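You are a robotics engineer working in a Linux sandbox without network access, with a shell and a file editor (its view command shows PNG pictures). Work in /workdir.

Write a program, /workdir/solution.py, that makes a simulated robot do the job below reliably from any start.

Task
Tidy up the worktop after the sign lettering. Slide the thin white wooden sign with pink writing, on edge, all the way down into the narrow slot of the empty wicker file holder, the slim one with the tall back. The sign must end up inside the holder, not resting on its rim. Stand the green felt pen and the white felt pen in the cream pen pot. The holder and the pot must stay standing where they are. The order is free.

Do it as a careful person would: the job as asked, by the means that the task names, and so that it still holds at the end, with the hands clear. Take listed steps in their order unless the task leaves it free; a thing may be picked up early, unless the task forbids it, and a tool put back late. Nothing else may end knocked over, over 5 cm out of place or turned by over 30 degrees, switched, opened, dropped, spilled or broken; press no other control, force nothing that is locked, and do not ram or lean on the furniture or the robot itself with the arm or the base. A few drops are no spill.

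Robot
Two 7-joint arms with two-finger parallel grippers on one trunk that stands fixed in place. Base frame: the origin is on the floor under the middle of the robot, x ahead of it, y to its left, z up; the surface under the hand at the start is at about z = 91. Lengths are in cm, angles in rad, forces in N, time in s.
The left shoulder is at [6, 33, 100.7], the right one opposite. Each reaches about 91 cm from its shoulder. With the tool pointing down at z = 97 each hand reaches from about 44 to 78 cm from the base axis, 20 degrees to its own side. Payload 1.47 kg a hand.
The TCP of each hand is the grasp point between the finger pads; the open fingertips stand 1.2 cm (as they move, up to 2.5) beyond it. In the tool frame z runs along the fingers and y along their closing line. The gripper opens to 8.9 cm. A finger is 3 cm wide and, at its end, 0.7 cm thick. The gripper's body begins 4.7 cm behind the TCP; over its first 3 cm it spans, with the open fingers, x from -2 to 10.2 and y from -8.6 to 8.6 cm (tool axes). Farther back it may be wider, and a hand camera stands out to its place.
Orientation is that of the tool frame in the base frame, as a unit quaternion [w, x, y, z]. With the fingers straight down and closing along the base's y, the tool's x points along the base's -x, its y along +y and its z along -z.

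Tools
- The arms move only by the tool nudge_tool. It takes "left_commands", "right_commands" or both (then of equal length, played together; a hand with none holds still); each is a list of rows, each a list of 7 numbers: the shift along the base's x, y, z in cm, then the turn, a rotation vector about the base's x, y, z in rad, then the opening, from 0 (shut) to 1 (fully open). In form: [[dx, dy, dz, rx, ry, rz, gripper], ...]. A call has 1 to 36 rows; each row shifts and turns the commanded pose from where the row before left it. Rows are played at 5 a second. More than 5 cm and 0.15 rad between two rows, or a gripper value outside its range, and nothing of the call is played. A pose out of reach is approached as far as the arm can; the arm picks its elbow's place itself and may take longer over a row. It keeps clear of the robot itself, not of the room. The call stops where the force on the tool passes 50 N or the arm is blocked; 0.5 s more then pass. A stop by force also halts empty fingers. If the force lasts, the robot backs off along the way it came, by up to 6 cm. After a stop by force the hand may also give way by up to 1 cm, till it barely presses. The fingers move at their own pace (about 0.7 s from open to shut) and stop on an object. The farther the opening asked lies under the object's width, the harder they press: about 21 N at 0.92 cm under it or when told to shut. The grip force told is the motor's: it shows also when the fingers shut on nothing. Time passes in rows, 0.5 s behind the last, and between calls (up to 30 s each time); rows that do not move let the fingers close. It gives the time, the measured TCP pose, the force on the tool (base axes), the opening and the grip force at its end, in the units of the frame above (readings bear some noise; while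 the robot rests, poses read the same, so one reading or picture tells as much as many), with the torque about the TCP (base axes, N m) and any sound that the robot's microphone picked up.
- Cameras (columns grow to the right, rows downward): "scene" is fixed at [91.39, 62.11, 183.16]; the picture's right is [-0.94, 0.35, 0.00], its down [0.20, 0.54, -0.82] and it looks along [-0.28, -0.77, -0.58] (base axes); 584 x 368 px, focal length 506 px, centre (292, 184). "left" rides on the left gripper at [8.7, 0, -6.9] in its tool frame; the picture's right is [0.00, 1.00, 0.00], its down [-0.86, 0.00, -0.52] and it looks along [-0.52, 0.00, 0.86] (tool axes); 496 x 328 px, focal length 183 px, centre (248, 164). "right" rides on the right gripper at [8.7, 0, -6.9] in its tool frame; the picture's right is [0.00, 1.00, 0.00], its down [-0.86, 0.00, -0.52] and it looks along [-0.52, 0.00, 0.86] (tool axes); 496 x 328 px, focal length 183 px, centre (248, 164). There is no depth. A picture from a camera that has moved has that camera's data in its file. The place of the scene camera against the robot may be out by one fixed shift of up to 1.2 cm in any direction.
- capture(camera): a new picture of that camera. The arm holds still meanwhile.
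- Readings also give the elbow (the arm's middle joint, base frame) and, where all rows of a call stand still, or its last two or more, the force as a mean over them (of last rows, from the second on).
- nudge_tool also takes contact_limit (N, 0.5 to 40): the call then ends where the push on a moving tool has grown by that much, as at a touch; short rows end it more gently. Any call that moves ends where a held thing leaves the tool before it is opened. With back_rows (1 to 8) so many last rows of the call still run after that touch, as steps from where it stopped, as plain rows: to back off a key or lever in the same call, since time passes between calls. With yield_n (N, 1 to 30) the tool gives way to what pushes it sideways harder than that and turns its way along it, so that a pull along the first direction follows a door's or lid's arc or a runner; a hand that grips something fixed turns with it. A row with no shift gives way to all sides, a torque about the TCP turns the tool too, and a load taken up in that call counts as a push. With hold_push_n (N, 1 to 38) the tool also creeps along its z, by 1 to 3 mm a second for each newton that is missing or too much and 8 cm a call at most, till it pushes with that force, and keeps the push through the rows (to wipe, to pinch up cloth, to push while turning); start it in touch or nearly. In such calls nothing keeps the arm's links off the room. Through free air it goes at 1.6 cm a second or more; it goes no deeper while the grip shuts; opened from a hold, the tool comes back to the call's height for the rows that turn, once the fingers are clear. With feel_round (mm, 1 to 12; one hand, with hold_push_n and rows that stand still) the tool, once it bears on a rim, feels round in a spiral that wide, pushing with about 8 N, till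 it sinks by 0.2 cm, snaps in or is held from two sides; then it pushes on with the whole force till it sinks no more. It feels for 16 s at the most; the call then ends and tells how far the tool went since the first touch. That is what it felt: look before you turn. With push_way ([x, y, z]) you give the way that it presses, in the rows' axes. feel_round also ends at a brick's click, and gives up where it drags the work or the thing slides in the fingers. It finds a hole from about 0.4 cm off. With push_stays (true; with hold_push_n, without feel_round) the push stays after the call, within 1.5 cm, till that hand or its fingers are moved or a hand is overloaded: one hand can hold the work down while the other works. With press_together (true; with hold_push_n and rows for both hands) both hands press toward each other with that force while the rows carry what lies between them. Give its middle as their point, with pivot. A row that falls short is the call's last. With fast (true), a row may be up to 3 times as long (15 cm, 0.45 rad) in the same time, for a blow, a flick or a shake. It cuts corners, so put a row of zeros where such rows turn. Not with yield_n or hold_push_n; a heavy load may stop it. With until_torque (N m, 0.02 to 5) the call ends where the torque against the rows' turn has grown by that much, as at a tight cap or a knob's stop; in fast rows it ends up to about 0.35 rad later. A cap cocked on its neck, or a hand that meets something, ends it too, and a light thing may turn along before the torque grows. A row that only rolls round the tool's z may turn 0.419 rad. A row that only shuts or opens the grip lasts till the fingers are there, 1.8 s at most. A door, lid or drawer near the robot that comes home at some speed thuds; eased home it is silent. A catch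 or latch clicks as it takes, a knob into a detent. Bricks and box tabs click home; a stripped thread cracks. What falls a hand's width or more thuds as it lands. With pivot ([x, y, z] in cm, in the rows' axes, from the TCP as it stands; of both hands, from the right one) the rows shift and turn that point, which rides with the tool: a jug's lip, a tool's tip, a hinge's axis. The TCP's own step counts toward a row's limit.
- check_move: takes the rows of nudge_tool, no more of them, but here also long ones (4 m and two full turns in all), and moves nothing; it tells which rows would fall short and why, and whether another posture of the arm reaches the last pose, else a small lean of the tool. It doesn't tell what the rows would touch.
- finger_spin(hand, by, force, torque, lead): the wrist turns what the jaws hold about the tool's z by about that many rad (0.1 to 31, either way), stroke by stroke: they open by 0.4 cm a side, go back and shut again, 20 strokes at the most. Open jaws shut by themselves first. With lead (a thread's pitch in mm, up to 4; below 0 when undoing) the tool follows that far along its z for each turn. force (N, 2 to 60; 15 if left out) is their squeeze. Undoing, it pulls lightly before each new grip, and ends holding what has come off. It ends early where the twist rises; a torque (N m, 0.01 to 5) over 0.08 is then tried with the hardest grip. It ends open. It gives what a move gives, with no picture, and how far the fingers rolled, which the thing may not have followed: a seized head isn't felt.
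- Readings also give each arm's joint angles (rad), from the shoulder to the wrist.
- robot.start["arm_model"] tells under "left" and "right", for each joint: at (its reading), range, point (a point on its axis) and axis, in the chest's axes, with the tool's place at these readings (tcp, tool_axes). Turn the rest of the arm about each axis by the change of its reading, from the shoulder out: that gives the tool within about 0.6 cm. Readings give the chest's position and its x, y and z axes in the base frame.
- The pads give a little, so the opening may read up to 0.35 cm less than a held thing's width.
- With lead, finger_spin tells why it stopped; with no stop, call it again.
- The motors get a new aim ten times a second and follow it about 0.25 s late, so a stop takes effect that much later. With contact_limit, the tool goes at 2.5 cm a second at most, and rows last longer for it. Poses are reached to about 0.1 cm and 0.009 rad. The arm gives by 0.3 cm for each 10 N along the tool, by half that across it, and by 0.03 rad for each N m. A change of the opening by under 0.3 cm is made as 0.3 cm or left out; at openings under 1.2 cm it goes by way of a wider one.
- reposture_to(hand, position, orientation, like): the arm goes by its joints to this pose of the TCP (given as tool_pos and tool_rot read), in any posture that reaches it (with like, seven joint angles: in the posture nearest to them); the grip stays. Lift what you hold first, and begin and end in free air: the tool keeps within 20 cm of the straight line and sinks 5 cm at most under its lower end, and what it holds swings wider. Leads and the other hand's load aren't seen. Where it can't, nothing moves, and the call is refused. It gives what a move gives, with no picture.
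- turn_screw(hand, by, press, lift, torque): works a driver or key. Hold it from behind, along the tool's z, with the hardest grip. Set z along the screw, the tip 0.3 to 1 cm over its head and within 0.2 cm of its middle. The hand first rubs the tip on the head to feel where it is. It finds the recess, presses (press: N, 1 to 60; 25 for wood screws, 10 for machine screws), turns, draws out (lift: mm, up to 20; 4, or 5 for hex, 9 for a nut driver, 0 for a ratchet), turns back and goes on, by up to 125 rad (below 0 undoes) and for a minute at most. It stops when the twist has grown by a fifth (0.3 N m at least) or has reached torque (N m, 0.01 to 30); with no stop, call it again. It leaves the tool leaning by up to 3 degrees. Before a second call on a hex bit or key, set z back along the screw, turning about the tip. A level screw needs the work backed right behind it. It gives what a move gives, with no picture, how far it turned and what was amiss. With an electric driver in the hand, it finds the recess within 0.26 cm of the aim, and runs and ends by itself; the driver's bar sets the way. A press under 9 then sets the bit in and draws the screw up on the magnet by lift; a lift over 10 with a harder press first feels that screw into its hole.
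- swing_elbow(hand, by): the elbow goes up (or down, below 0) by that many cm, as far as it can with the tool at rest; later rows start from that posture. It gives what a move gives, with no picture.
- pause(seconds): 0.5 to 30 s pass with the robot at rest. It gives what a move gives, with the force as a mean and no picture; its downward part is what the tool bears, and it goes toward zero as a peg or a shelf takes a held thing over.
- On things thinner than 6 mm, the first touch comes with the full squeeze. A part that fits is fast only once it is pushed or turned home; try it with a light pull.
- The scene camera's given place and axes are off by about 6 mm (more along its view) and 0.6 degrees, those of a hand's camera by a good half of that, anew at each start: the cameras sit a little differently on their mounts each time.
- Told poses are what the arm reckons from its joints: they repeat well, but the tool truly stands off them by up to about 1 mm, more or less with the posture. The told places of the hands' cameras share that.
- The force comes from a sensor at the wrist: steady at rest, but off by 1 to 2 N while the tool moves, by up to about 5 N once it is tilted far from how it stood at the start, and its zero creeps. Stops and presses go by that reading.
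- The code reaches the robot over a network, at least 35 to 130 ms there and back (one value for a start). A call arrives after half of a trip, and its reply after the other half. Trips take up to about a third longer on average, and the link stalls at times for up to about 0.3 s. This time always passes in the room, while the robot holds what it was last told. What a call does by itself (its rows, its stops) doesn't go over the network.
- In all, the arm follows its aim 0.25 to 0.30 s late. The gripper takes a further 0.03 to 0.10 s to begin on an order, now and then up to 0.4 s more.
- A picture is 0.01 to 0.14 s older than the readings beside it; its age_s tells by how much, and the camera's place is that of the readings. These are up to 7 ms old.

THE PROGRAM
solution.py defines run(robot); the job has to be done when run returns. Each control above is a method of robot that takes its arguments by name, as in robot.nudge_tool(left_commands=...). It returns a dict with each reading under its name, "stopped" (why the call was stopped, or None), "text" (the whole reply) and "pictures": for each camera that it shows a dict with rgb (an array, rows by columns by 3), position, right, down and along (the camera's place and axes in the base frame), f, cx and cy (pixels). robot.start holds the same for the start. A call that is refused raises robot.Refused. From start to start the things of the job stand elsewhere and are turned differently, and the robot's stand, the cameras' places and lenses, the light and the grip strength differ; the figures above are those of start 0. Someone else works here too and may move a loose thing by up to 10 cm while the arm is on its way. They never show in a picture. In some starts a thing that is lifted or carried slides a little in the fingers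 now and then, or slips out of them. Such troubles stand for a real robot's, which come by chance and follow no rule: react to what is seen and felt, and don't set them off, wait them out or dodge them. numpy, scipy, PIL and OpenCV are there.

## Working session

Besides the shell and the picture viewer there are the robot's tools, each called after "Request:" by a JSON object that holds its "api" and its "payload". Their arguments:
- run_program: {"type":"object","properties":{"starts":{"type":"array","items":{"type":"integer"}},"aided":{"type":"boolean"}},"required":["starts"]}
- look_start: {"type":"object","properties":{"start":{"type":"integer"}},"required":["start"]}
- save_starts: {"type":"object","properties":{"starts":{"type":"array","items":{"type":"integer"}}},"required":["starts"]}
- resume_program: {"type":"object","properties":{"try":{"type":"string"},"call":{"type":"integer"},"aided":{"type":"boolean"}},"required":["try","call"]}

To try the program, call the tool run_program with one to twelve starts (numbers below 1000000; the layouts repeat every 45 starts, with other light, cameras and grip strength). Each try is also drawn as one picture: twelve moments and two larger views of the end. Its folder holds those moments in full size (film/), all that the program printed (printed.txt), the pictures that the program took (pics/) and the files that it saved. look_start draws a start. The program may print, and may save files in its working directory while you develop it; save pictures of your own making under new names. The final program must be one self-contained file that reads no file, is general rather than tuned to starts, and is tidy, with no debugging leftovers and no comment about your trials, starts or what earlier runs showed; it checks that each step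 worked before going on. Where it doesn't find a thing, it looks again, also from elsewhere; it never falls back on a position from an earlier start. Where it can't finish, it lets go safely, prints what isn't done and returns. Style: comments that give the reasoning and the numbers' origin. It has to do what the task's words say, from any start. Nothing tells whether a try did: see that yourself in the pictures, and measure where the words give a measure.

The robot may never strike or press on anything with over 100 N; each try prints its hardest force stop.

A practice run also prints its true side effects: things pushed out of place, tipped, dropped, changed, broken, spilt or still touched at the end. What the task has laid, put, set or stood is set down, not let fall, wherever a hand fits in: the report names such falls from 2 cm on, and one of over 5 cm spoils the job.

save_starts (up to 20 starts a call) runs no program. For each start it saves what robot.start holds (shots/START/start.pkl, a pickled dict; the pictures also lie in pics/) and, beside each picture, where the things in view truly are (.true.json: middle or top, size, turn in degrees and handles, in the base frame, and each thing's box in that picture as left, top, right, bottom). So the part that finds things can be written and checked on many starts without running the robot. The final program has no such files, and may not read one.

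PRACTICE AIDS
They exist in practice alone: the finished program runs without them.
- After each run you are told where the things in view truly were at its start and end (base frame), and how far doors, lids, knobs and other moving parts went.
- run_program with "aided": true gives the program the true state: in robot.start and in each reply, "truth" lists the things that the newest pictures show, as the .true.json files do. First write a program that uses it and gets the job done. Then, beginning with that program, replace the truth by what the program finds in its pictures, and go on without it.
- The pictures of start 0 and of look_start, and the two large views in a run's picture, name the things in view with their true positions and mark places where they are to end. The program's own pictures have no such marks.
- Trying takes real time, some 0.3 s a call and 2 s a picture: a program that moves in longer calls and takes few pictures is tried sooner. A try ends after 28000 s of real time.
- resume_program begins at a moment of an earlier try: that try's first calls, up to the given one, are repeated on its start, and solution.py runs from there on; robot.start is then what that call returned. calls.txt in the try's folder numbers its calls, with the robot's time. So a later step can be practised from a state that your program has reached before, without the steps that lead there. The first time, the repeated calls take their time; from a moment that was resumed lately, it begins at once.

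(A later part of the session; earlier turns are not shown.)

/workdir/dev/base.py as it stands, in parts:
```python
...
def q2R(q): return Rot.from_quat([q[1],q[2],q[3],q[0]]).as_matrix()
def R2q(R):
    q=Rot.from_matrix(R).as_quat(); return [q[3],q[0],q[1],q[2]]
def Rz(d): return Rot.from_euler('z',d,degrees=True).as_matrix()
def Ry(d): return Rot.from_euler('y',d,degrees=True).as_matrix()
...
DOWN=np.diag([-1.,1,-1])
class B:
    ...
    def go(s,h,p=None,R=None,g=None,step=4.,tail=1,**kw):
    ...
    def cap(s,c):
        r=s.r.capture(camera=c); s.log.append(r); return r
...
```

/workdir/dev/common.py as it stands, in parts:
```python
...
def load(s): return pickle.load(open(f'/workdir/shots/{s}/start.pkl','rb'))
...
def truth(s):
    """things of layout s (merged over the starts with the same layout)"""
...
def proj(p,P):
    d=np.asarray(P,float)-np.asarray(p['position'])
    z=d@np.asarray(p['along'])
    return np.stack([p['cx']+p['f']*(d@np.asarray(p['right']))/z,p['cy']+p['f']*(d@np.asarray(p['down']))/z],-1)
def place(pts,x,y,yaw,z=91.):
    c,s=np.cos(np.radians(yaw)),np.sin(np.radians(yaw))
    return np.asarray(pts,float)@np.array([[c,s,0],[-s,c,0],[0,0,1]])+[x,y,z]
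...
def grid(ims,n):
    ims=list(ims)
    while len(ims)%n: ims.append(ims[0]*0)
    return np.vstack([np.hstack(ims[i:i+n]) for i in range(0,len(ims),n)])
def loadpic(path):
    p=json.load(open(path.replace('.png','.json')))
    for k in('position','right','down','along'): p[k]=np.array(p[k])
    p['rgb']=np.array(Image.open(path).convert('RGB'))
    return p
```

```bash
cd /workdir; ls runs/005_start12 runs/005_start12/pics; grep -E '^go' runs/005_start12/printed.txt; cat runs/005_start12/calls.txt | cut -c1-150 | head -40
```

```text
runs/005_start12:
calls.txt
film
film.png
log.pkl
pics
printed.txt
solution.py

runs/005_start12/pics:
000_left.json
000_left.png
000_right.json
000_right.png
000_scene.json
000_scene.png
003_left.json
003_left.png
005_left.json
005_left.png
008_left.json
008_left.png
009_scene.json
009_scene.png
011_left.json
011_left.png
014_left.json
014_left.png
015_scene.json
015_scene.png
017_left.json
017_left.png
019_left.json
019_left.png
020_scene.json
020_scene.png
022_left.json
022_left.png
026_left.json
026_left.png
027_scene.json
027_scene.png
030_left.json
030_left.png
032_left.json
032_left.png
034_left.json
034_left.png
037_left.json
037_left.png
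go left [ 35.6  16.3 128. ] err [-0.01  0.05  0.01] 0.0 F [0.2, 0.2, 0.0] open 8.88 0.1 None []
go left [ 34.1  23.6 117.8] err [ 0.02 -0.06 -0.06] 0.12 F [0.1, 0.2, 0.1] open 8.88 0.0 None []
go left [ 38.4  26.6 117.8] err [-0.01 -0.01  0.03] 0.18 F [0.3, 0.0, 0.0] open 8.88 0.1 None []
go left [ 33.3  18.5 117.8] err [ 0.03 -0.05  0.03] 0.52 F [0.3, -0.2, 0.2] open 8.88 0.0 None []
go left [ 41.1  19.3 115.2] err [ 0.06  0.02 -0.03] 0.51 F [0.3, 0.3, -0.1] open 5.28 0.0 None []
go left [ 41.1  19.3 106.2] err [-0.03  0.   -0.02] 0.25 F [0.3, 0.0, 0.0] open 5.28 0.0 None []
go left [ 41.1  19.3 106.2] err [ 0.   -0.03  0.09] 0.16 F [1.2, 0.2, 2.4] open 2.76 20.5 None []
go left [ 41.1  19.2 112.3] err [-0.04  0.05 -0.03] 0.11 F [0.5, -0.1, -0.1] open 1.68 0.0 stopped in row 4 (left hand): the held thing left the tool; the commanded pose is now the measured one []
go left [ 41.   19.3 105.7] err [-0.03 -0.05 -0.01] 0.0 F [0.5, 0.2, 0.3] open 0.0 17.1 None []
go left [ 41.   19.2 105.7] err [ 0.01 -0.01  0.01] 0.0 F [0.5, 0.2, 0.1] open 5.32 0.0 None []
go left [ 41.   19.2 119.7] err [0.02 0.03 0.04] 0.14 F [0.3, 0.1, -0.3] open 5.32 0.0 None []
go left [ 42.  20. 135.] err [-0.27 -0.02 -1.86] 0.34 F [0.3, 0.4, -0.1] open 8.88 0.0 None []
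go left [ 53.4   3.  126.9] err [-10.52  15.28   5.39] 48.35 F [-0.1, -0.1, 0.0] open 8.88 0.1 None []
go left [ 54.   11.6 126.9] err [-10.12   6.01   4.81] 3.13 F [0.3, 0.1, -0.5] open 8.88 0.0 None []
go left [ 57.7  -1.9 126.9] err [-13.22  18.67   4.43] 82.85 F [0.1, 0.1, -0.3] open 8.88 0.0 None []
go left [ 43.6  -1.  118.8] err [-0.01  0.01 -0.07] 0.2 F [0.1, -0.1, -0.2] open 8.88 0.0 None []
1 1.2 s nudge_tool
2 2.7 s nudge_tool
3 2.8 s capture
4 4.9 s nudge_tool
5 5.0 s capture
6 8.2 s nudge_tool
7 8.2 s capture
8 8.3 s capture
9 10.3 s nudge_tool
10 10.3 s capture
11 14.7 s nudge_tool
12 14.9 s capture
13 14.9 s capture
14 16.9 s nudge_tool
15 17.0 s capture
16 18.0 s nudge_tool
17 18.1 s capture
18 18.1 s capture
19 21.5 s nudge_tool
20 21.6 s capture
21 23.7 s nudge_tool
22 25.3 s nudge_tool
23 25.5 s capture
24 25.5 s capture
25 27.1 s nudge_tool
26 28.3 s nudge_tool
27 28.4 s capture
28 29.1 s nudge_tool
29 29.2 s capture
30 30.0 s nudge_tool
31 30.1 s capture
32 32.3 s nudge_tool
33 32.4 s capture
```

View /workdir/runs/005_start12/film.png

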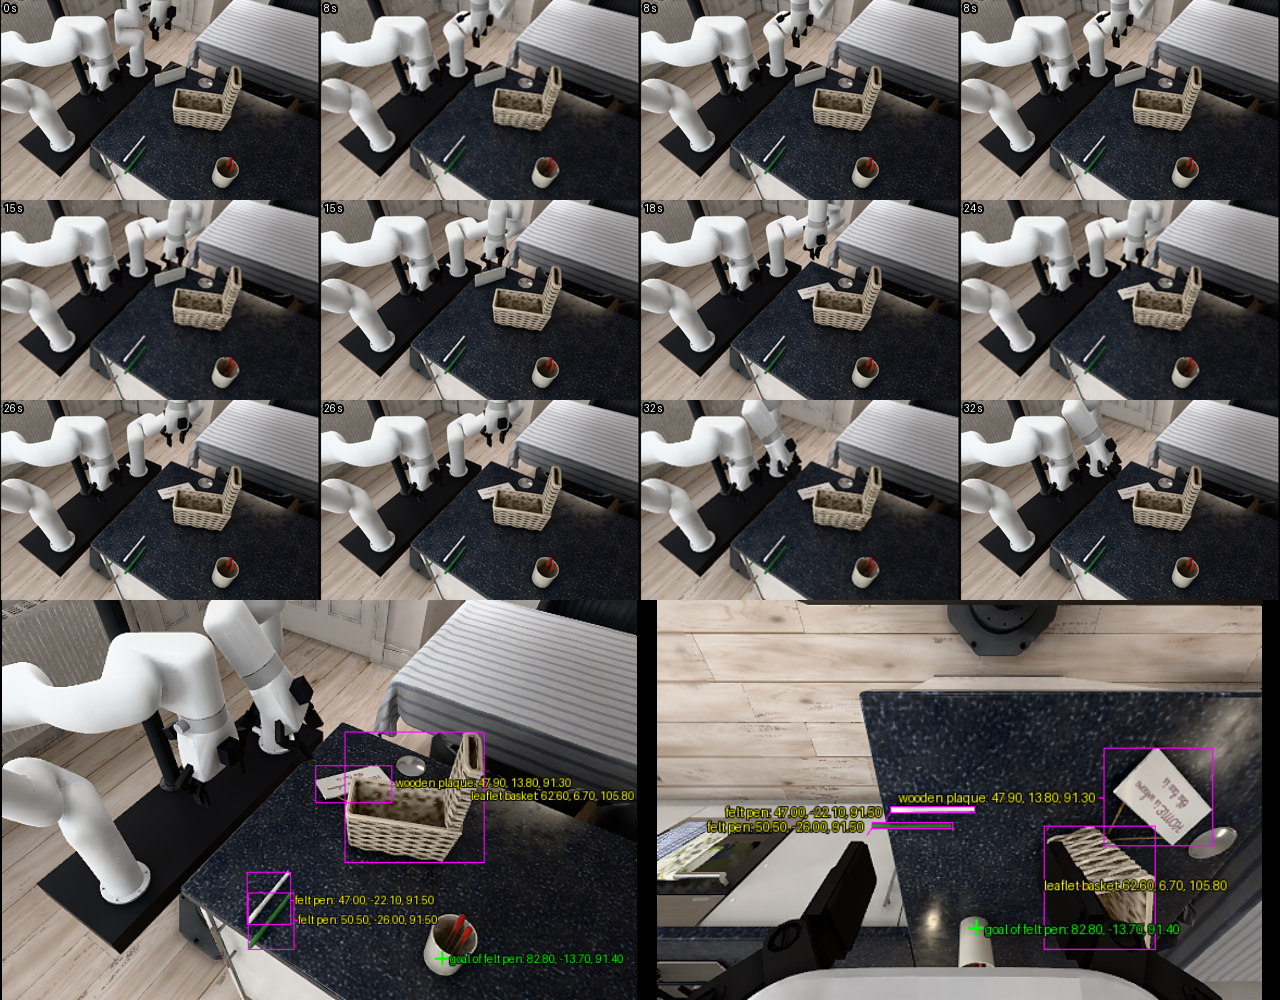

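```bash
cd /workdir; python3 - <<'E'
import sys; sys.path.insert(0,'dev')
from common import *
ims=[np.array(Image.open(f'runs/005_start12/pics/{n}_left.png').convert('RGB')) for n in ['003','005','011','014','017','019']]
Image.fromarray(grid([cv2.resize(i,None,fx=1.1,fy=1.1,interpolation=cv2.INTER_CUBIC) for i in ims],3)).save('dev/m.png')
L=pickle.load(open('runs/005_start12/log.pkl','rb'))
for r in L[5:10]: print(r['t'],[t for t in r.get('truth',[]) if 'plaq' in t['name']])
print(L[0].keys())
E
```

```text
Traceback (most recent call last):
  File "<stdin>", line 6, in <module>
KeyError: 't'
```

View /workdir/dev/m.png

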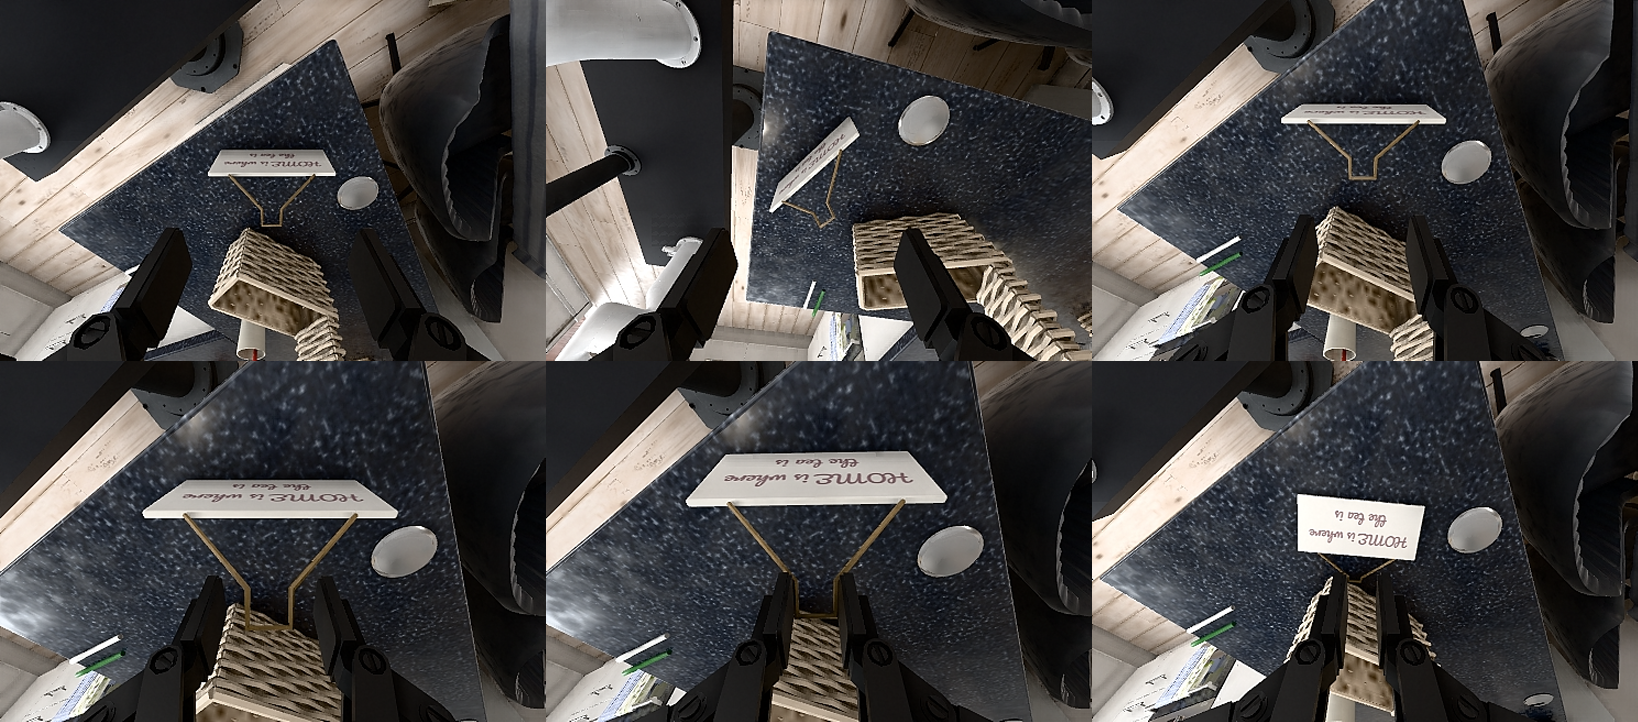

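```bash
cd /workdir; python3 - <<'E'
import sys; sys.path.insert(0,'dev')
from common import *
L=pickle.load(open('runs/005_start12/log.pkl','rb'))
print(L[0].keys(), L[0]['text'], L[0]['pictures']['left'].keys())
for r in L[4:12]: print(list(r['pictures']),[t for t in r.get('truth',[]) if 'plaq' in t['name']])
E
sed -n 1,60p runs/005_start12/printed.txt | grep -v '^\[' | cut -c1-400 | head -32
```

```text
dict_keys(['stopped', 'text', 'taken', 'truth', 'pictures']) taken dict_keys(['position', 'right', 'down', 'along', 'f', 'cx', 'cy', 'age_s', 'rgb'])
['left'] [{'name': 'wooden plaque', 'centre': [39.9, 20.0, 98.7], 'size': [18.0, 4.0, 15.3], 'yaw': -122.0, 'tilt': 0, 'foot_top_z': [91.0, 106.3]}]
['left'] [{'name': 'wooden plaque', 'centre': [39.9, 20.0, 98.7], 'size': [18.0, 4.0, 15.3], 'yaw': -122.0, 'tilt': 0, 'foot_top_z': [91.0, 106.3]}]
['scene'] [{'name': 'wooden plaque', 'centre': [39.9, 20.0, 98.7], 'size': [18.0, 4.0, 15.3], 'yaw': -122.0, 'tilt': 0, 'foot_top_z': [91.0, 106.3]}]
['left'] [{'name': 'wooden plaque', 'centre': [38.9, 20.5, 98.2], 'size': [18.0, 4.0, 15.3], 'yaw': -121.0, 'tilt': 12, 'foot_top_z': [90.3, 106.1]}]
['left'] [{'name': 'wooden plaque', 'centre': [47.9, 13.8, 91.3], 'size': [18.0, 4.0, 15.3], 'yaw': -127.0, 'tilt': 78, 'foot_top_z': [87.7, 94.9]}]
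['scene'] [{'name': 'wooden plaque', 'centre': [47.9, 13.8, 91.3], 'size': [18.0, 4.0, 15.3], 'yaw': -127.0, 'tilt': 78, 'foot_top_z': [87.7, 94.9]}]
['left'] [{'name': 'wooden plaque', 'centre': [47.9, 13.8, 91.3], 'size': [18.0, 4.0, 15.3], 'yaw': -127.0, 'tilt': 78, 'foot_top_z': [87.7, 94.9]}]
['left'] [{'name': 'wooden plaque', 'centre': [47.9, 13.8, 91.3], 'size': [18.0, 4.0, 15.3], 'yaw': -127.0, 'tilt': 78, 'foot_top_z': [87.7, 94.9]}]
go left [ 35.6  16.3 128. ] err [-0.01  0.05  0.01] 0.0 F [0.2, 0.2, 0.0] open 8.88 0.1 None []
t: 1.2
left_tool_pos: [35.59, 16.35, 128.01]
left_tool_rot: [0.0, 0.0, 1.0, 0.0]
left_contact_force: [0.2, 0.2, 0.0]
left_torque: [-0.03, 0.03, 0.0]
left_opening: 8.88
left_grasp_force: 0.1
left_joint angles: [1.059, -0.23, -0.407, 1.312, -0.101, 2.04, -2.525]
left_elbow: [6.8, 35.78, 130.31]
right_tool_pos: [34.94, -17.68, 115.94]
right_tool_rot: [0.0, 0.0, 1.0, 0.0]
right_contact_force: [0.1, 0.2, -0.1]
right_torque: [-0.03, 0.01, 0.0]
right_opening: 8.88
right_grasp_force: 0.1
right_joint angles: [1.215, -0.539, -0.476, 1.911, -0.241, 1.716, -2.379]
right_elbow: [4.41, -44.19, 128.2]
left joints allow a turn about the tool's z of: [0.524, -5.76]
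chest position: [-0.0, -0.01, 100.69]
chest axes: [[1.0, 0.0, 0.0], [0.0, 1.0, 0.0], [0.0, 0.0, 1.0]]
dict_keys(['stopped', 'text', 't', 'left_tool_pos', 'left_tool_rot', 'left_contact_force', 'left_torque', 'left_opening', 'left_grasp_force', 'left_joint angles', 'left_elbow', 'right_tool_pos', 'right_tool_rot', 'right_contact_force', 'right_torque', 'right_opening', 'right_grasp_force', 'right_joint angles', 'right_elbow', "left joints allow a turn about the tool's z of", 'chest position', 'ches
go left [ 34.1  23.6 117.8] err [ 0.02 -0.06 -0.06] 0.12 F [0.1, 0.2, 0.1] open 8.88 0.0 None []
go left [ 38.4  26.6 117.8] err [-0.01 -0.01  0.03] 0.18 F [0.3, 0.0, 0.0] open 8.88 0.1 None []
go left [ 33.3  18.5 117.8] err [ 0.03 -0.05  0.03] 0.52 F [0.3, -0.2, 0.2] open 8.88 0.0 None []
taken
go left [ 41.1  19.3 115.2] err [ 0.06  0.02 -0.03] 0.51 F [0.3, 0.3, -0.1] open 5.28 0.0 None []
go left [ 41.1  19.3 106.2] err [-0.03  0.   -0.02] 0.25 F [0.3, 0.0, 0.0] open 5.28 0.0 None []
go left [ 41.1  19.3 106.2] err [ 0.   -0.03  0.09] 0.16 F [1.2, 0.2, 2.4] open 2.76 20.5 None []
t: 16.9
left_tool_pos: [41.06, 19.23, 106.27]
left_tool_rot: [0.002, 0.274, 0.962, -0.001]
```

Request:
{"api": "save_starts", "payload": {"starts": [60,61,62,63,64,65,66,67,68,69,70,71,72,73,74,75,76,77,78,79]}}

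```text
shots/60: start.pkl, pics/000_scene.true.json, pics/000_right.true.json, pics/000_left.true.json
shots/61: start.pkl, pics/000_scene.true.json, pics/000_right.true.json, pics/000_left.true.json
shots/62: start.pkl, pics/000_scene.true.json, pics/000_right.true.json, pics/000_left.true.json
shots/63: start.pkl, pics/000_scene.true.json, pics/000_right.true.json, pics/000_left.true.json
shots/64: start.pkl, pics/000_scene.true.json, pics/000_right.true.json, pics/000_left.true.json
shots/65: start.pkl, pics/000_scene.true.json, pics/000_right.true.json, pics/000_left.true.json
shots/66: start.pkl, pics/000_scene.true.json, pics/000_right.true.json, pics/000_left.true.json
shots/67: start.pkl, pics/000_scene.true.json, pics/000_right.true.json, pics/000_left.true.json
shots/68: start.pkl, pics/000_scene.true.json, pics/000_right.true.json, pics/000_left.true.json
shots/69: start.pkl, pics/000_scene.true.json, pics/000_right.true.json, pics/000_left.true.json
shots/70: start.pkl, pics/000_scene.true.json, pics/000_right.true.json, pics/000_left.true.json
shots/71: start.pkl, pics/000_scene.true.json, pics/000_right.true.json, pics/000_left.true.json
shots/72: start.pkl, pics/000_scene.true.json, pics/000_right.true.json, pics/000_left.true.json
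shots/73: start.pkl, pics/000_scene.true.json, pics/000_right.true.json, pics/000_left.true.json
shots/74: start.pkl, pics/000_scene.true.json, pics/000_right.true.json, pics/000_left.true.json
shots/75: start.pkl, pics/000_scene.true.json, pics/000_right.true.json, pics/000_left.true.json
shots/76: start.pkl, pics/000_scene.true.json, pics/000_right.true.json, pics/000_left.true.json
shots/77: start.pkl, pics/000_scene.true.json, pics/000_right.true.json, pics/000_left.true.json
shots/78: start.pkl, pics/000_scene.true.json, pics/000_right.true.json, pics/000_left.true.json
shots/79: start.pkl, pics/000_scene.true.json, pics/000_right.true.json, pics/000_left.true.json
```

Request:
{"api": "save_starts", "payload": {"starts": [80,81,82,83,84,85,86,87,88,89,90,91,92,93,94,95,96,97,98,99]}}

```text
shots/80: start.pkl, pics/000_scene.true.json, pics/000_right.true.json, pics/000_left.true.json
shots/81: start.pkl, pics/000_scene.true.json, pics/000_right.true.json, pics/000_left.true.json
shots/82: start.pkl, pics/000_scene.true.json, pics/000_right.true.json, pics/000_left.true.json
shots/83: start.pkl, pics/000_scene.true.json, pics/000_right.true.json, pics/000_left.true.json
shots/84: start.pkl, pics/000_scene.true.json, pics/000_right.true.json, pics/000_left.true.json
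shots/85: start.pkl, pics/000_scene.true.json, pics/000_right.true.json, pics/000_left.true.json
shots/86: start.pkl, pics/000_scene.true.json, pics/000_right.true.json, pics/000_left.true.json
shots/87: start.pkl, pics/000_scene.true.json, pics/000_right.true.json, pics/000_left.true.json
shots/88: start.pkl, pics/000_scene.true.json, pics/000_right.true.json, pics/000_left.true.json
shots/89: start.pkl, pics/000_scene.true.json, pics/000_right.true.json, pics/000_left.true.json
shots/90: start.pkl, pics/000_scene.true.json, pics/000_right.true.json, pics/000_left.true.json
shots/91: start.pkl, pics/000_scene.true.json, pics/000_right.true.json, pics/000_left.true.json
shots/92: start.pkl, pics/000_scene.true.json, pics/000_right.true.json, pics/000_left.true.json
shots/93: start.pkl, pics/000_scene.true.json, pics/000_right.true.json, pics/000_left.true.json
shots/94: start.pkl, pics/000_scene.true.json, pics/000_right.true.json, pics/000_left.true.json
shots/95: start.pkl, pics/000_scene.true.json, pics/000_right.true.json, pics/000_left.true.json
shots/96: start.pkl, pics/000_scene.true.json, pics/000_right.true.json, pics/000_left.true.json
shots/97: start.pkl, pics/000_scene.true.json, pics/000_right.true.json, pics/000_left.true.json
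shots/98: start.pkl, pics/000_scene.true.json, pics/000_right.true.json, pics/000_left.true.json
shots/99: start.pkl, pics/000_scene.true.json, pics/000_right.true.json, pics/000_left.true.json
```

```bash
cd /workdir; python3 - <<'E'
import sys; sys.path.insert(0,'dev')
from common import *
for s in range(45):
    t=truth(s)
    if 'holder' not in t or 'pot' not in t or s in (4,7,11,21,24,25,26,27,40): print(s,t.get('holder'),t.get('pot'))
ims=[]
for s in [9,19,29,33,35,38]:
    p=load(s)['pictures']['left']; im=p['rgb'].copy(); cv2.putText(im,str(s),(5,25),0,0.8,(255,255,0),2); ims.append(im)
Image.fromarray(grid(ims,3)).save('dev/m.png')
E
```

```text
4 None (77.9, -17.7, -6.0)
7 None (81.8, 8.7, 104.0)
11 None (68.1, -7.3, 160.0)
15 (54.0, 1.0, 167.0) None
19 (42.9, 15.8, -101.0) None
21 None (54.0, -18.5, -103.0)
24 (81.7, 17.8, -155.0) (88.9, -6.6, 86.0)
25 None (63.2, -59.4, -144.0)
26 None (82.2, 2.2, -169.0)
27 None (77.7, -3.4, -101.0)
40 None (85.9, -21.0, 7.0)
```

View /workdir/dev/m.png

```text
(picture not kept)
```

```bash
cd /workdir; cat > /tmp/a.py <<'E'
import sys; sys.path.insert(0,'dev')
from common import *
from base import *
rows=[]
for s in range(100):
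    d=load(s)
    for h in('left','right'):
        p=d['pictures'][h]; R=q2R(d[h+'_tool_rot']); t=np.array(d[h+'_tool_pos'])
        rows.append([*(R.T@(p['position']-t)),*(R.T@p['along']),*(R.T@p['right']),p['f'],p['cx'],p['cy'],*p['rgb'].shape[:2]])
rows=np.array(rows); np.set_printoptions(precision=3,suppress=True,linewidth=200)
print(rows.min(0));print(rows.max(0)); print(rows[:8])
# joint conventions
for s in (0,1,2,17,24,43):
    d=load(s); print(s,d['left_joint angles'],d['right_joint angles'],[np.round(d['arm_model'][h]['axis'][0],2) for h in('left','right')],d['arm_model']['left']['point'][0],d['chest position'])
print({(tuple(load(s)['arm_model']['left']['point'][0]),tuple(load(s)['arm_model']['right']['point'][0]),round(load(s)['chest position'][2],1)) for s in range(100)})
E
python3 /tmp/a.py
```

```text
[  8.43   -0.1    -7.06   -0.519  -0.003   0.855  -0.003   1.     -0.003 183.    248.    164.    328.    496.   ]
[  8.79    0.114  -6.35   -0.515   0.003   0.857   0.003   1.      0.003 183.    248.    164.    328.    496.   ]
[[  8.59   -0.02   -6.87   -0.517  -0.001   0.856   0.      1.      0.002 183.    248.    164.    328.    496.   ]
 [  8.67    0.031  -7.02   -0.516  -0.001   0.857  -0.001   1.      0.    183.    248.    164.    328.    496.   ]
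 [  8.694   0.08   -6.883  -0.519   0.001   0.855  -0.001   1.     -0.002 183.    248.    164.    328.    496.   ]
 [  8.68   -0.02   -7.03   -0.517   0.001   0.856  -0.001   1.     -0.002 183.    248.    164.    328.    496.   ]
 [  8.694  -0.07   -6.893  -0.517  -0.      0.856   0.      1.      0.001 183.    248.    164.    328.    496.   ]
 [  8.64    0.009  -6.98   -0.517   0.      0.856  -0.001   1.     -0.001 183.    248.    164.    328.    496.   ]
 [  8.68   -0.043  -6.92   -0.517  -0.001   0.856  -0.001   1.      0.001 183.    248.    164.    328.    496.   ]
 [  8.64    0.007  -7.     -0.518  -0.001   0.855   0.001   1.      0.002 183.    248.    164.    328.    496.   ]]
0 [0.892, -0.03, 0.08, 1.534, 0.002, 1.637, -2.169] [-1.143, -0.421, 0.464, 1.847, 0.183, 1.674, 2.442] [array([ 0.,  0., -1.]), array([0., 0., 1.])] [6.0, 33.0, 0.0] [-0.01, -0.02, 100.7]
1 [1.126, -0.597, -0.421, 1.911, -0.236, 1.78, -2.419] [0.937, -0.33, -0.276, 1.824, -0.087, 1.635, -2.471] [array([ 0.,  0., -1.]), array([0., 0., 1.])] [6.0, 33.0, 0.0] [-0.02, 0.0, 100.7]
2 [1.194, -0.597, -0.473, 2.009, -0.26, 1.674, -2.375] [-0.998, -0.485, 0.724, 1.866, 0.309, 1.646, 2.829] [array([ 0.,  0., -1.]), array([0., 0., 1.])] [6.0, 33.0, 0.0] [-0.0, -0.01, 100.68]
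17 [1.059, -0.698, -0.394, 2.058, -0.253, 1.737, -2.429] [-1.101, -0.279, 0.503, 1.813, 0.134, 1.576, 2.524] [array([ 0.,  0., -1.]), array([0., 0., 1.])] [6.0, 33.0, 0.0] [-0.0, 0.0, 100.7]
24 [1.208, -0.471, -0.464, 1.703, -0.215, 1.859, -2.414] [-0.656, -0.222, -0.038, 1.742, -0.009, 1.621, 2.447] [array([ 0.,  0., -1.]), array([0., 0., 1.])] [6.0, 33.0, 0.0] [-0.0, 0.0, 100.7]
43 [0.808, -0.075, 0.112, 1.489, 0.009, 1.726, -2.222] [-1.21, -0.197, -0.035, 1.646, -0.007, 1.693, 1.899] [array([ 0.,  0., -1.]), array([0., 0., 1.])] [6.0, 33.0, 0.0] [0.0, 0.01, 100.72]
{((6.0, 33.0, 0.0), (6.0, -33.0, 0.0), 100.7)}
```

```bash
cd /workdir; cat > dev/fitgeo.py <<'E'
import sys; sys.path.insert(0,'/workdir/dev')
from common import *
from scipy.optimize import least_squares
from scipy.ndimage import map_coordinates
from scipy.spatial.transform import Rotation as Rot
np.set_printoptions(precision=2,suppress=True,linewidth=200)
def adj(p,e):
    """camera with mount error e (shift in cam axes, rotvec)"""
    A=np.stack([p['right'],p['down'],p['along']],1)
    B=A@Rot.from_rotvec(e[3:]).as_matrix()
    q=dict(p); q['position']=p['position']+A@e[:3]; q['right'],q['down'],q['along']=B.T
    return q
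def prof(g,uv,n,r):
    o=np.arange(-r,r+.01,.25)
    X=uv[:,None]+n[:,None]*o[None,:,None]
    return o,map_coordinates(g,[X[...,1]-.5,X[...,0]-.5],order=1,mode='nearest')
def draw(p,segs,box,k=4,col=(0,255,0)):
    x0,y0,w,h=box
    M=np.array([[k,0,-k*x0+(k-1)/2],[0,k,-k*y0+(k-1)/2]])
    im=cv2.warpAffine(p['rgb'],M,(int(w*k),int(h*k)),flags=cv2.INTER_CUBIC)
    for a,b in segs:
        u=(proj(p,[a,b])-[x0,y0])*k-.5
        cv2.line(im,tuple((u[0]*16).astype(int)),tuple((u[1]*16).astype(int)),col,1,cv2.LINE_AA,4)
    return im
def boxedges(lo,hi):
    out=[]
    for ax in range(3):
        a,b=[i for i in range(3) if i!=ax]
        for sa in(0,1):
            for sb in(0,1):
                P=np.zeros((2,3));P[:,ax]=lo[ax],hi[ax];P[:,a]=(lo,hi)[sa][a];P[:,b]=(lo,hi)[sb][b]
                n1=np.zeros(3);n1[a]=2*sa-1;n2=np.zeros(3);n2[b]=2*sb-1
                out.append((P[0],P[1],n1,n2))
    return out
E
cat > /tmp/a.py <<'E'
import sys; sys.path.insert(0,'/workdir/dev')
from fitgeo import *
pics=[loadpic(f'runs/005_start12/pics/{n}_left.png') for n in ['000','003','005','008','011','014']]
def model(x):
    L,H,y0,y1,bx,by,bz,kx,ky,kz,tx,ty,tz=x[:13]
    E=boxedges([-L,y0,0],[L,y1,H])
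    c=np.array([[-bx,by,bz],[-kx,ky,kz],[-tx,ty,tz],[tx,ty,tz],[kx,ky,kz],[bx,by,bz]])
    return E,c
x=np.array([9,7.8,-2,-1.4,6,-1.5,7.8,1.1,.9,13,1.1,1.8,15.1, 0,0,0, 0,0,0,0,0,0.])
def W(P,x): return place(P,39.9+x[13],20+x[14],-122+x[15])
ts=np.linspace(.12,.88,12)[:,None]
for r in (5,4,3,2,2,1.5):
    obs=[]
    E,c=model(x)
    for i,p0 in enumerate(pics):
        p=adj(p0,x[16:]); g=cv2.GaussianBlur(p['rgb'].astype(np.float32).mean(2),(0,0),.5)
        cl=place(p['position']-[39.9,20,91],0,0,122,0)
        for j in range(17):
            if j<12:
                a,b,n1,n2=E[j]
                if ((cl-a)@n1>0)==((cl-a)@n2>0): continue
            else: a,b=c[j-12],c[j-11]
            uv=proj(p,W(a+(b-a)*ts,x)); t=uv[-1]-uv[0]; t/=np.linalg.norm(t); n=np.array([-t[1],t[0]])
            if j<12 and n@(uv[0]-proj(p,W([[0,-1.7,4]],x))[0])<0: n=-n
            o,v=prof(g,uv,np.tile(n,(len(uv),1)),r+1.5)
            sc=v[:,:-4]-v[:,4:] if j<12 else v[:,6:-6]-.5*(v[:,:-12]+v[:,12:])
            oo=o[2:-2] if j<12 else o[6:-6]
            k=sc.argmax(1); ok=sc.max(1)>12
            obs.append((i,j,ok,uv+n*oo[k][:,None],n))
    def res(x):
        E,c=model(x); out=[]; ps=[adj(p,x[16:]) for p in pics]
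        for i,j,ok,tg,n in obs:
            a,b=E[j][:2] if j<12 else (c[j-12],c[j-11])
            u=proj(ps[i],W([a,b],x)); t=u[1]-u[0]; t/=np.linalg.norm(t)
            out.append(((tg-u[0])@[-t[1],t[0]])[ok])
        return np.concatenate(out+[x[13:16]/[.03,.03,.3],x[16:19]/.3,x[19:]/.006])
    s=least_squares(res,x,loss='cauchy',f_scale=.5); x=s.x
print(x[:13],x[13:16],x[16:19],np.degrees(x[19:]),np.median(abs(s.fun)))
E,c=model(x); ims=[]
for p in [pics[2],pics[3],pics[5]]:
    p=adj(p,x[16:]); q=proj(p,W([[0,0,9]],x))[0]; w=130 if len(ims)<2 else 260
    ims.append(draw(p,[W(e[:2],x) for e in E]+[W(c[i:i+2],x) for i in range(5)],(q[0]-w/2,q[1]-w/2,w,w),520//w))
Image.fromarray(grid(ims,3)).save('dev/m.png')
E
python3 /tmp/a.py
```

```text
[   9.      8.55   -1.8    -1.26  511.85 -235.04 -532.03    1.21    0.89   14.15    1.14    1.74   15.36] [-0.17 -0.    0.33] [ 0.17 -0.29  0.23] [ 0.12  0.02 -0.29] 0.23714397383305158
```

View /workdir/dev/m.png

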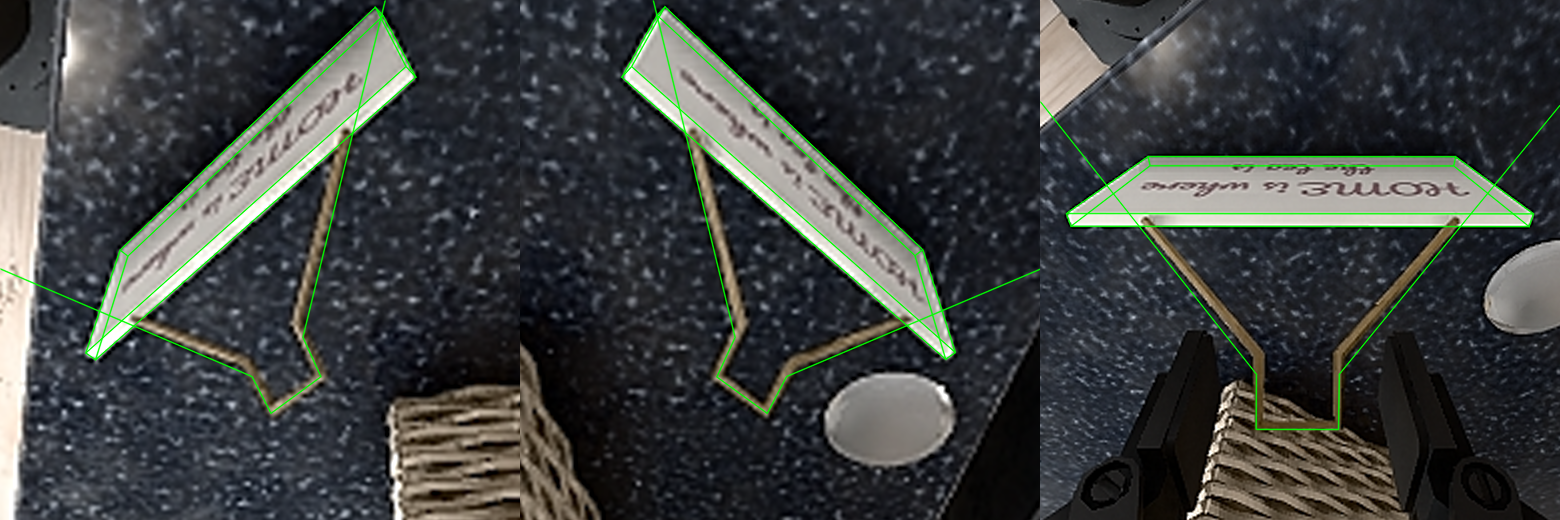

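```bash
cd /workdir; sed -i 's/L,H,y0,y1,bx,by,bz,kx,ky,kz,tx,ty,tz=x\[:13\]/L,H,y0,y1,bx,by,bz,kx,ky,kz,tx,ty,tz=x[:13]; bz=H/; s/x=np.array(\[9,7.8,-2,-1.4,6,-1.5,7.8,1.1,.9,13,/x=np.array([9,8.5,-2,-1.4,6,-1.7,8.5,1.2,.7,13.5,/; s/x\[13:16\]\/\[.03,.03,.3\]/np.tile(x[13:16]\/[.03,.03,.3]\/5,25)/' /tmp/a.py; python3 /tmp/a.py
cat > /tmp/b.py <<'E'
import sys; sys.path.insert(0,'/workdir/dev')
from fitgeo import *
def ring(hx,y0,y1,z): 
    P=np.array([[-hx,y0,z],[hx,y0,z],[hx,y1,z],[-hx,y1,z]]); return [(P[i],P[(i+1)%4]) for i in range(4)]
ims=[]
for s,c in [(33,'left'),(19,'left'),(9,'left'),(35,'left'),(2,'scene'),(10,'scene')]:
    p=load(s)['pictures'][c]; t=truth(s)
    S=ring(5.2,-11.45,11.45,13)+ring(4.3,-10.55,8,13)+ring(4.8,8,11.2,29.6)+ring(4.5,-10.7,10.7,0)
    q=proj(p,place([[0,0,15]],*t['holder']))[0]; w=260 if c=='left' else 200
    ims.append(cv2.resize(draw(p,[place(e,*t['holder']) for e in S],(q[0]-w/2,q[1]-w/2,w,w),3),(520,520),interpolation=cv2.INTER_AREA))
Image.fromarray(grid(ims,3)).save('dev/m.png')
E
python3 /tmp/b.py
```

```text
[ 8.99e+00  8.53e+00 -1.93e+00 -1.40e+00  6.17e+00 -1.79e+00 -5.49e+10  1.23e+00  4.00e-01  1.37e+01  1.07e+00  1.62e+00  1.53e+01] [-0.02 -0.05  0.27] [ 0.3  -0.29  0.28] [ 0.12 -0.15 -0.23] 0.21848154629577643
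```

View /workdir/dev/m.png

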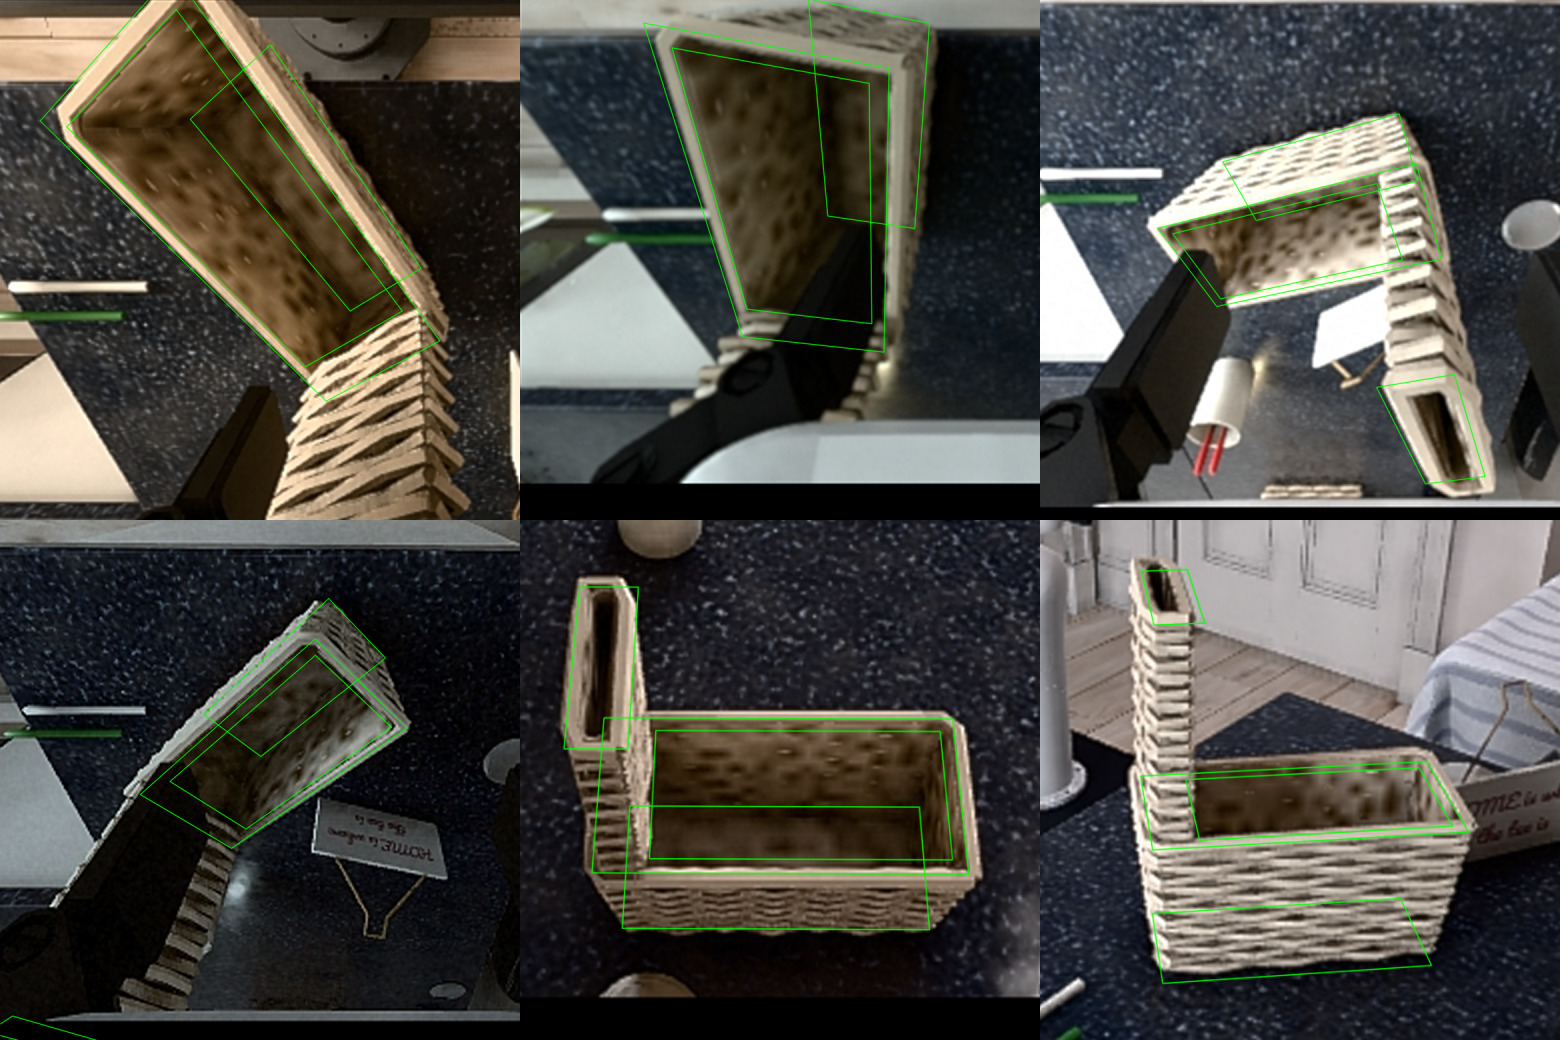

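```bash
cd /workdir; cat > dev/kin.py <<'E'
SHOULDER={'left':np.array([6,33,100.7]),'right':np.array([6,-33,100.7])}
MIRROR={'left':np.array([-1,1,-1,1,-1,1,-1.]),'right':np.ones(7)}
QLO=np.array([-3.054,-2.024,-3.054,-0.05,-3.054,-1.658,-3.054]); QHI=np.array([3.054,2.059,3.054,3.159,3.054,3.106,3.054])
def rot(ax,a):
    a=np.asarray(a,float); c,s=np.cos(a),np.sin(a); R=np.zeros(a.shape+(3,3)); i,j=(ax+1)%3,(ax+2)%3
    R[...,ax,ax]=1; R[...,i,i]=c; R[...,j,j]=c; R[...,j,i]=s; R[...,i,j]=-s
    return R
UP,FORE,HAND=np.array([5.25,0,29.3]),np.array([-7.75,0,34.25]),np.array([-7.6,0,24.7])
def fk(h,q):
    q=np.asarray(q,float)*MIRROR[h]
    R3=rot(2,q[...,0])@rot(1,q[...,1])@rot(2,q[...,2]); E=SHOULDER[h]+R3@UP
    R4=R3@rot(1,q[...,3]); W=E+R4@FORE
    R6=R4@rot(2,q[...,4])@rot(1,q[...,5])
    return dict(p=W+R6@HAND,R=R6@rot(2,q[...,6]-np.pi),E=E,W=W,R3=R3,R4=R4,R6=R6)
def ik_all(h,p,R,q7=np.linspace(-2.9,2.9,117)):
    R6=R@rot(2,np.pi-q7); W=p-R6@HAND; v=SHOULDER[h]-W; d2=(v*v).sum(-1)
    a,b=np.linalg.norm(UP),np.linalg.norm(FORE)
    c=(d2-a*a-b*b)/(2*a*b); q4=np.arccos(np.clip(c,-1,1))+np.arctan2(5.25,29.3)+np.arctan2(7.75,34.25)
    v4=-FORE-rot(1,-q4)@UP; v6=np.einsum('nij,ni->nj',R6,v)
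    r=np.hypot(v6[:,0],v6[:,2]); k=v4[:,2]/r; ok=(abs(c)<1)&(abs(k)<1); out=[]
    for s in(1,-1):
        q6=s*np.arccos(np.clip(k,-1,1))-np.arctan2(v6[:,0],v6[:,2])
        w=np.einsum('nij,nj->ni',rot(1,q6),v6); q5=np.arctan2(v4[:,1],v4[:,0])-np.arctan2(w[:,1],w[:,0])
        R3=R6@rot(1,-q6)@rot(2,-q5)@rot(1,-q4)
        for t in(1,-1):
            q=np.stack([np.arctan2(t*R3[:,1,2],t*R3[:,0,2]),t*np.arccos(np.clip(R3[:,2,2],-1,1)),np.arctan2(t*R3[:,2,1],-t*R3[:,2,0]),q4,q5,q6,q7],1)
            q=((q+np.pi)%(2*np.pi)-np.pi)*MIRROR[h]
            out.append(q[ok&(q>QLO).all(1)&(q<QHI).all(1)])
    return np.concatenate(out)
E
cat dev/base.py dev/kin.py > dev/bk.py; python3 - <<'E'
import sys; sys.path.insert(0,'dev')
from common import *
from bk import *
np.set_printoptions(precision=2,suppress=True,linewidth=200)
er=[]
for s in range(100):
    d=load(s)
    for h in('left','right'):
        f=fk(h,d[h+'_joint angles']); er.append([*(f['p']-d[h+'_tool_pos']),*(f['E']-d[h+'_elbow']),np.degrees(Rot.from_matrix(f['R'].T@q2R(d[h+'_tool_rot'])).magnitude())])
print(np.mean(er,0),np.abs(er).max(0))
Q=ik_all(h,f['p'],f['R']); print(len(Q),abs(fk(h,Q)['p']-f['p']).max(),abs(fk(h,Q)['R']-f['R']).max())
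E
cat > dev/x2.py <<'E'
def best(h,p,R,q0):
    Q=ik_all(h,np.array(p,float),R)
    if not len(Q): return None
    f=fk(h,Q); c=-f['E'][:,2]+3*abs(Q[:,6])+10*abs(Q[:,2])+5*abs(Q[:,4])
    return Q[c.argmin()]
def run(robot):
    b=B(robot); h='left'; J=lambda:np.array(b.st[h+'_joint angles'])
    np.set_printoptions(precision=2,suppress=True,linewidth=200)
    b.go(h,[32,33,125])
    r=robot.check_move(left_commands=[[10,0,-5,0,0,0,1],[60,0,0,0,0,0,1]]); print(r)
    r=robot.check_move(left_commands=[[10,0,-5,0,0,0,1]]); print(r)
    hp=np.array([33.5,9.4,91]); H=Rz(-57)
    cam=np.array([8.7,0,-6.9]); al=np.array([-0.5166,0,0.8562])
    for k,(p,R) in enumerate([([30,30,122],Rz(180)@DOWN),([26,12,124],Rz(120)@DOWN),([24,16,122],Rz(60)@DOWN),([22,6,122],Rz(0)@DOWN),([30,20,124],Rz(-60)@DOWN),([26,12,126],Rz(-120)@DOWN),([25,5,125],Rz(-147)@Ry(-10)@DOWN),([30,30,122],Rz(180)@DOWN)]):
        q=best(h,p,R,J())
        if q is None: print('none');continue
        try:
            b.st=robot.reposture_to(hand=h,position=list(map(float,p)),orientation=R2q(R),like=list(map(float,q)))
            print('rep',q,J(),b.st['t'],b.st['left_tool_pos'],b.st['stopped'],b.st['text'].split('\n')[-1][:200])
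        except robot.Refused as e: print('refused',e)
        b.cap(h)
        if k in(1,4): b.cap('scene')
    log=[]
    def walk(d,rv,n):
        for i in range(n):
            b.st=robot.nudge_tool(left_commands=[[*d,*rv,1]]*2); log.append((d,rv,J())); 
        print(d,rv,J(),b.st['left_elbow'],b.st['left_tool_pos'])
    walk([0,0,0],[0,0,0],3); walk([2,0,0],[0,0,0],5);walk([0,2,0],[0,0,0],5);walk([0,0,-2],[0,0,0],3);walk([0,0,0],[0,0,.1],5);walk([0,0,0],[0,0,-.1],10);walk([0,0,0],[0,0,.1],5);walk([0,0,0],[0,-.1,0],6);walk([2,0,0],[0,0,0],6);walk([-2,0,0],[0,0,0],6)
    b.st=robot.swing_elbow(hand=h,by=-10); print(J(),b.st['left_elbow'],b.st['text'].split('\n')[-1][:200])
    walk([0,0,0],[0,0,0],3); walk([1,0,0],[0,0,0],5);walk([-1,0,0],[0,0,0],5);walk([0,0,0],[0,.1,0],6)
    pickle.dump(log,open('walk.pkl','wb'))
E
cat dev/bk.py dev/x2.py > solution.py
```

```text
[ 0.    0.   -0.02 -0.   -0.   -0.    0.1 ] [0.07 0.09 0.1  0.08 0.08 0.07 0.24]
106 5.684341886080802e-14 1.3345444541124074e-15
```

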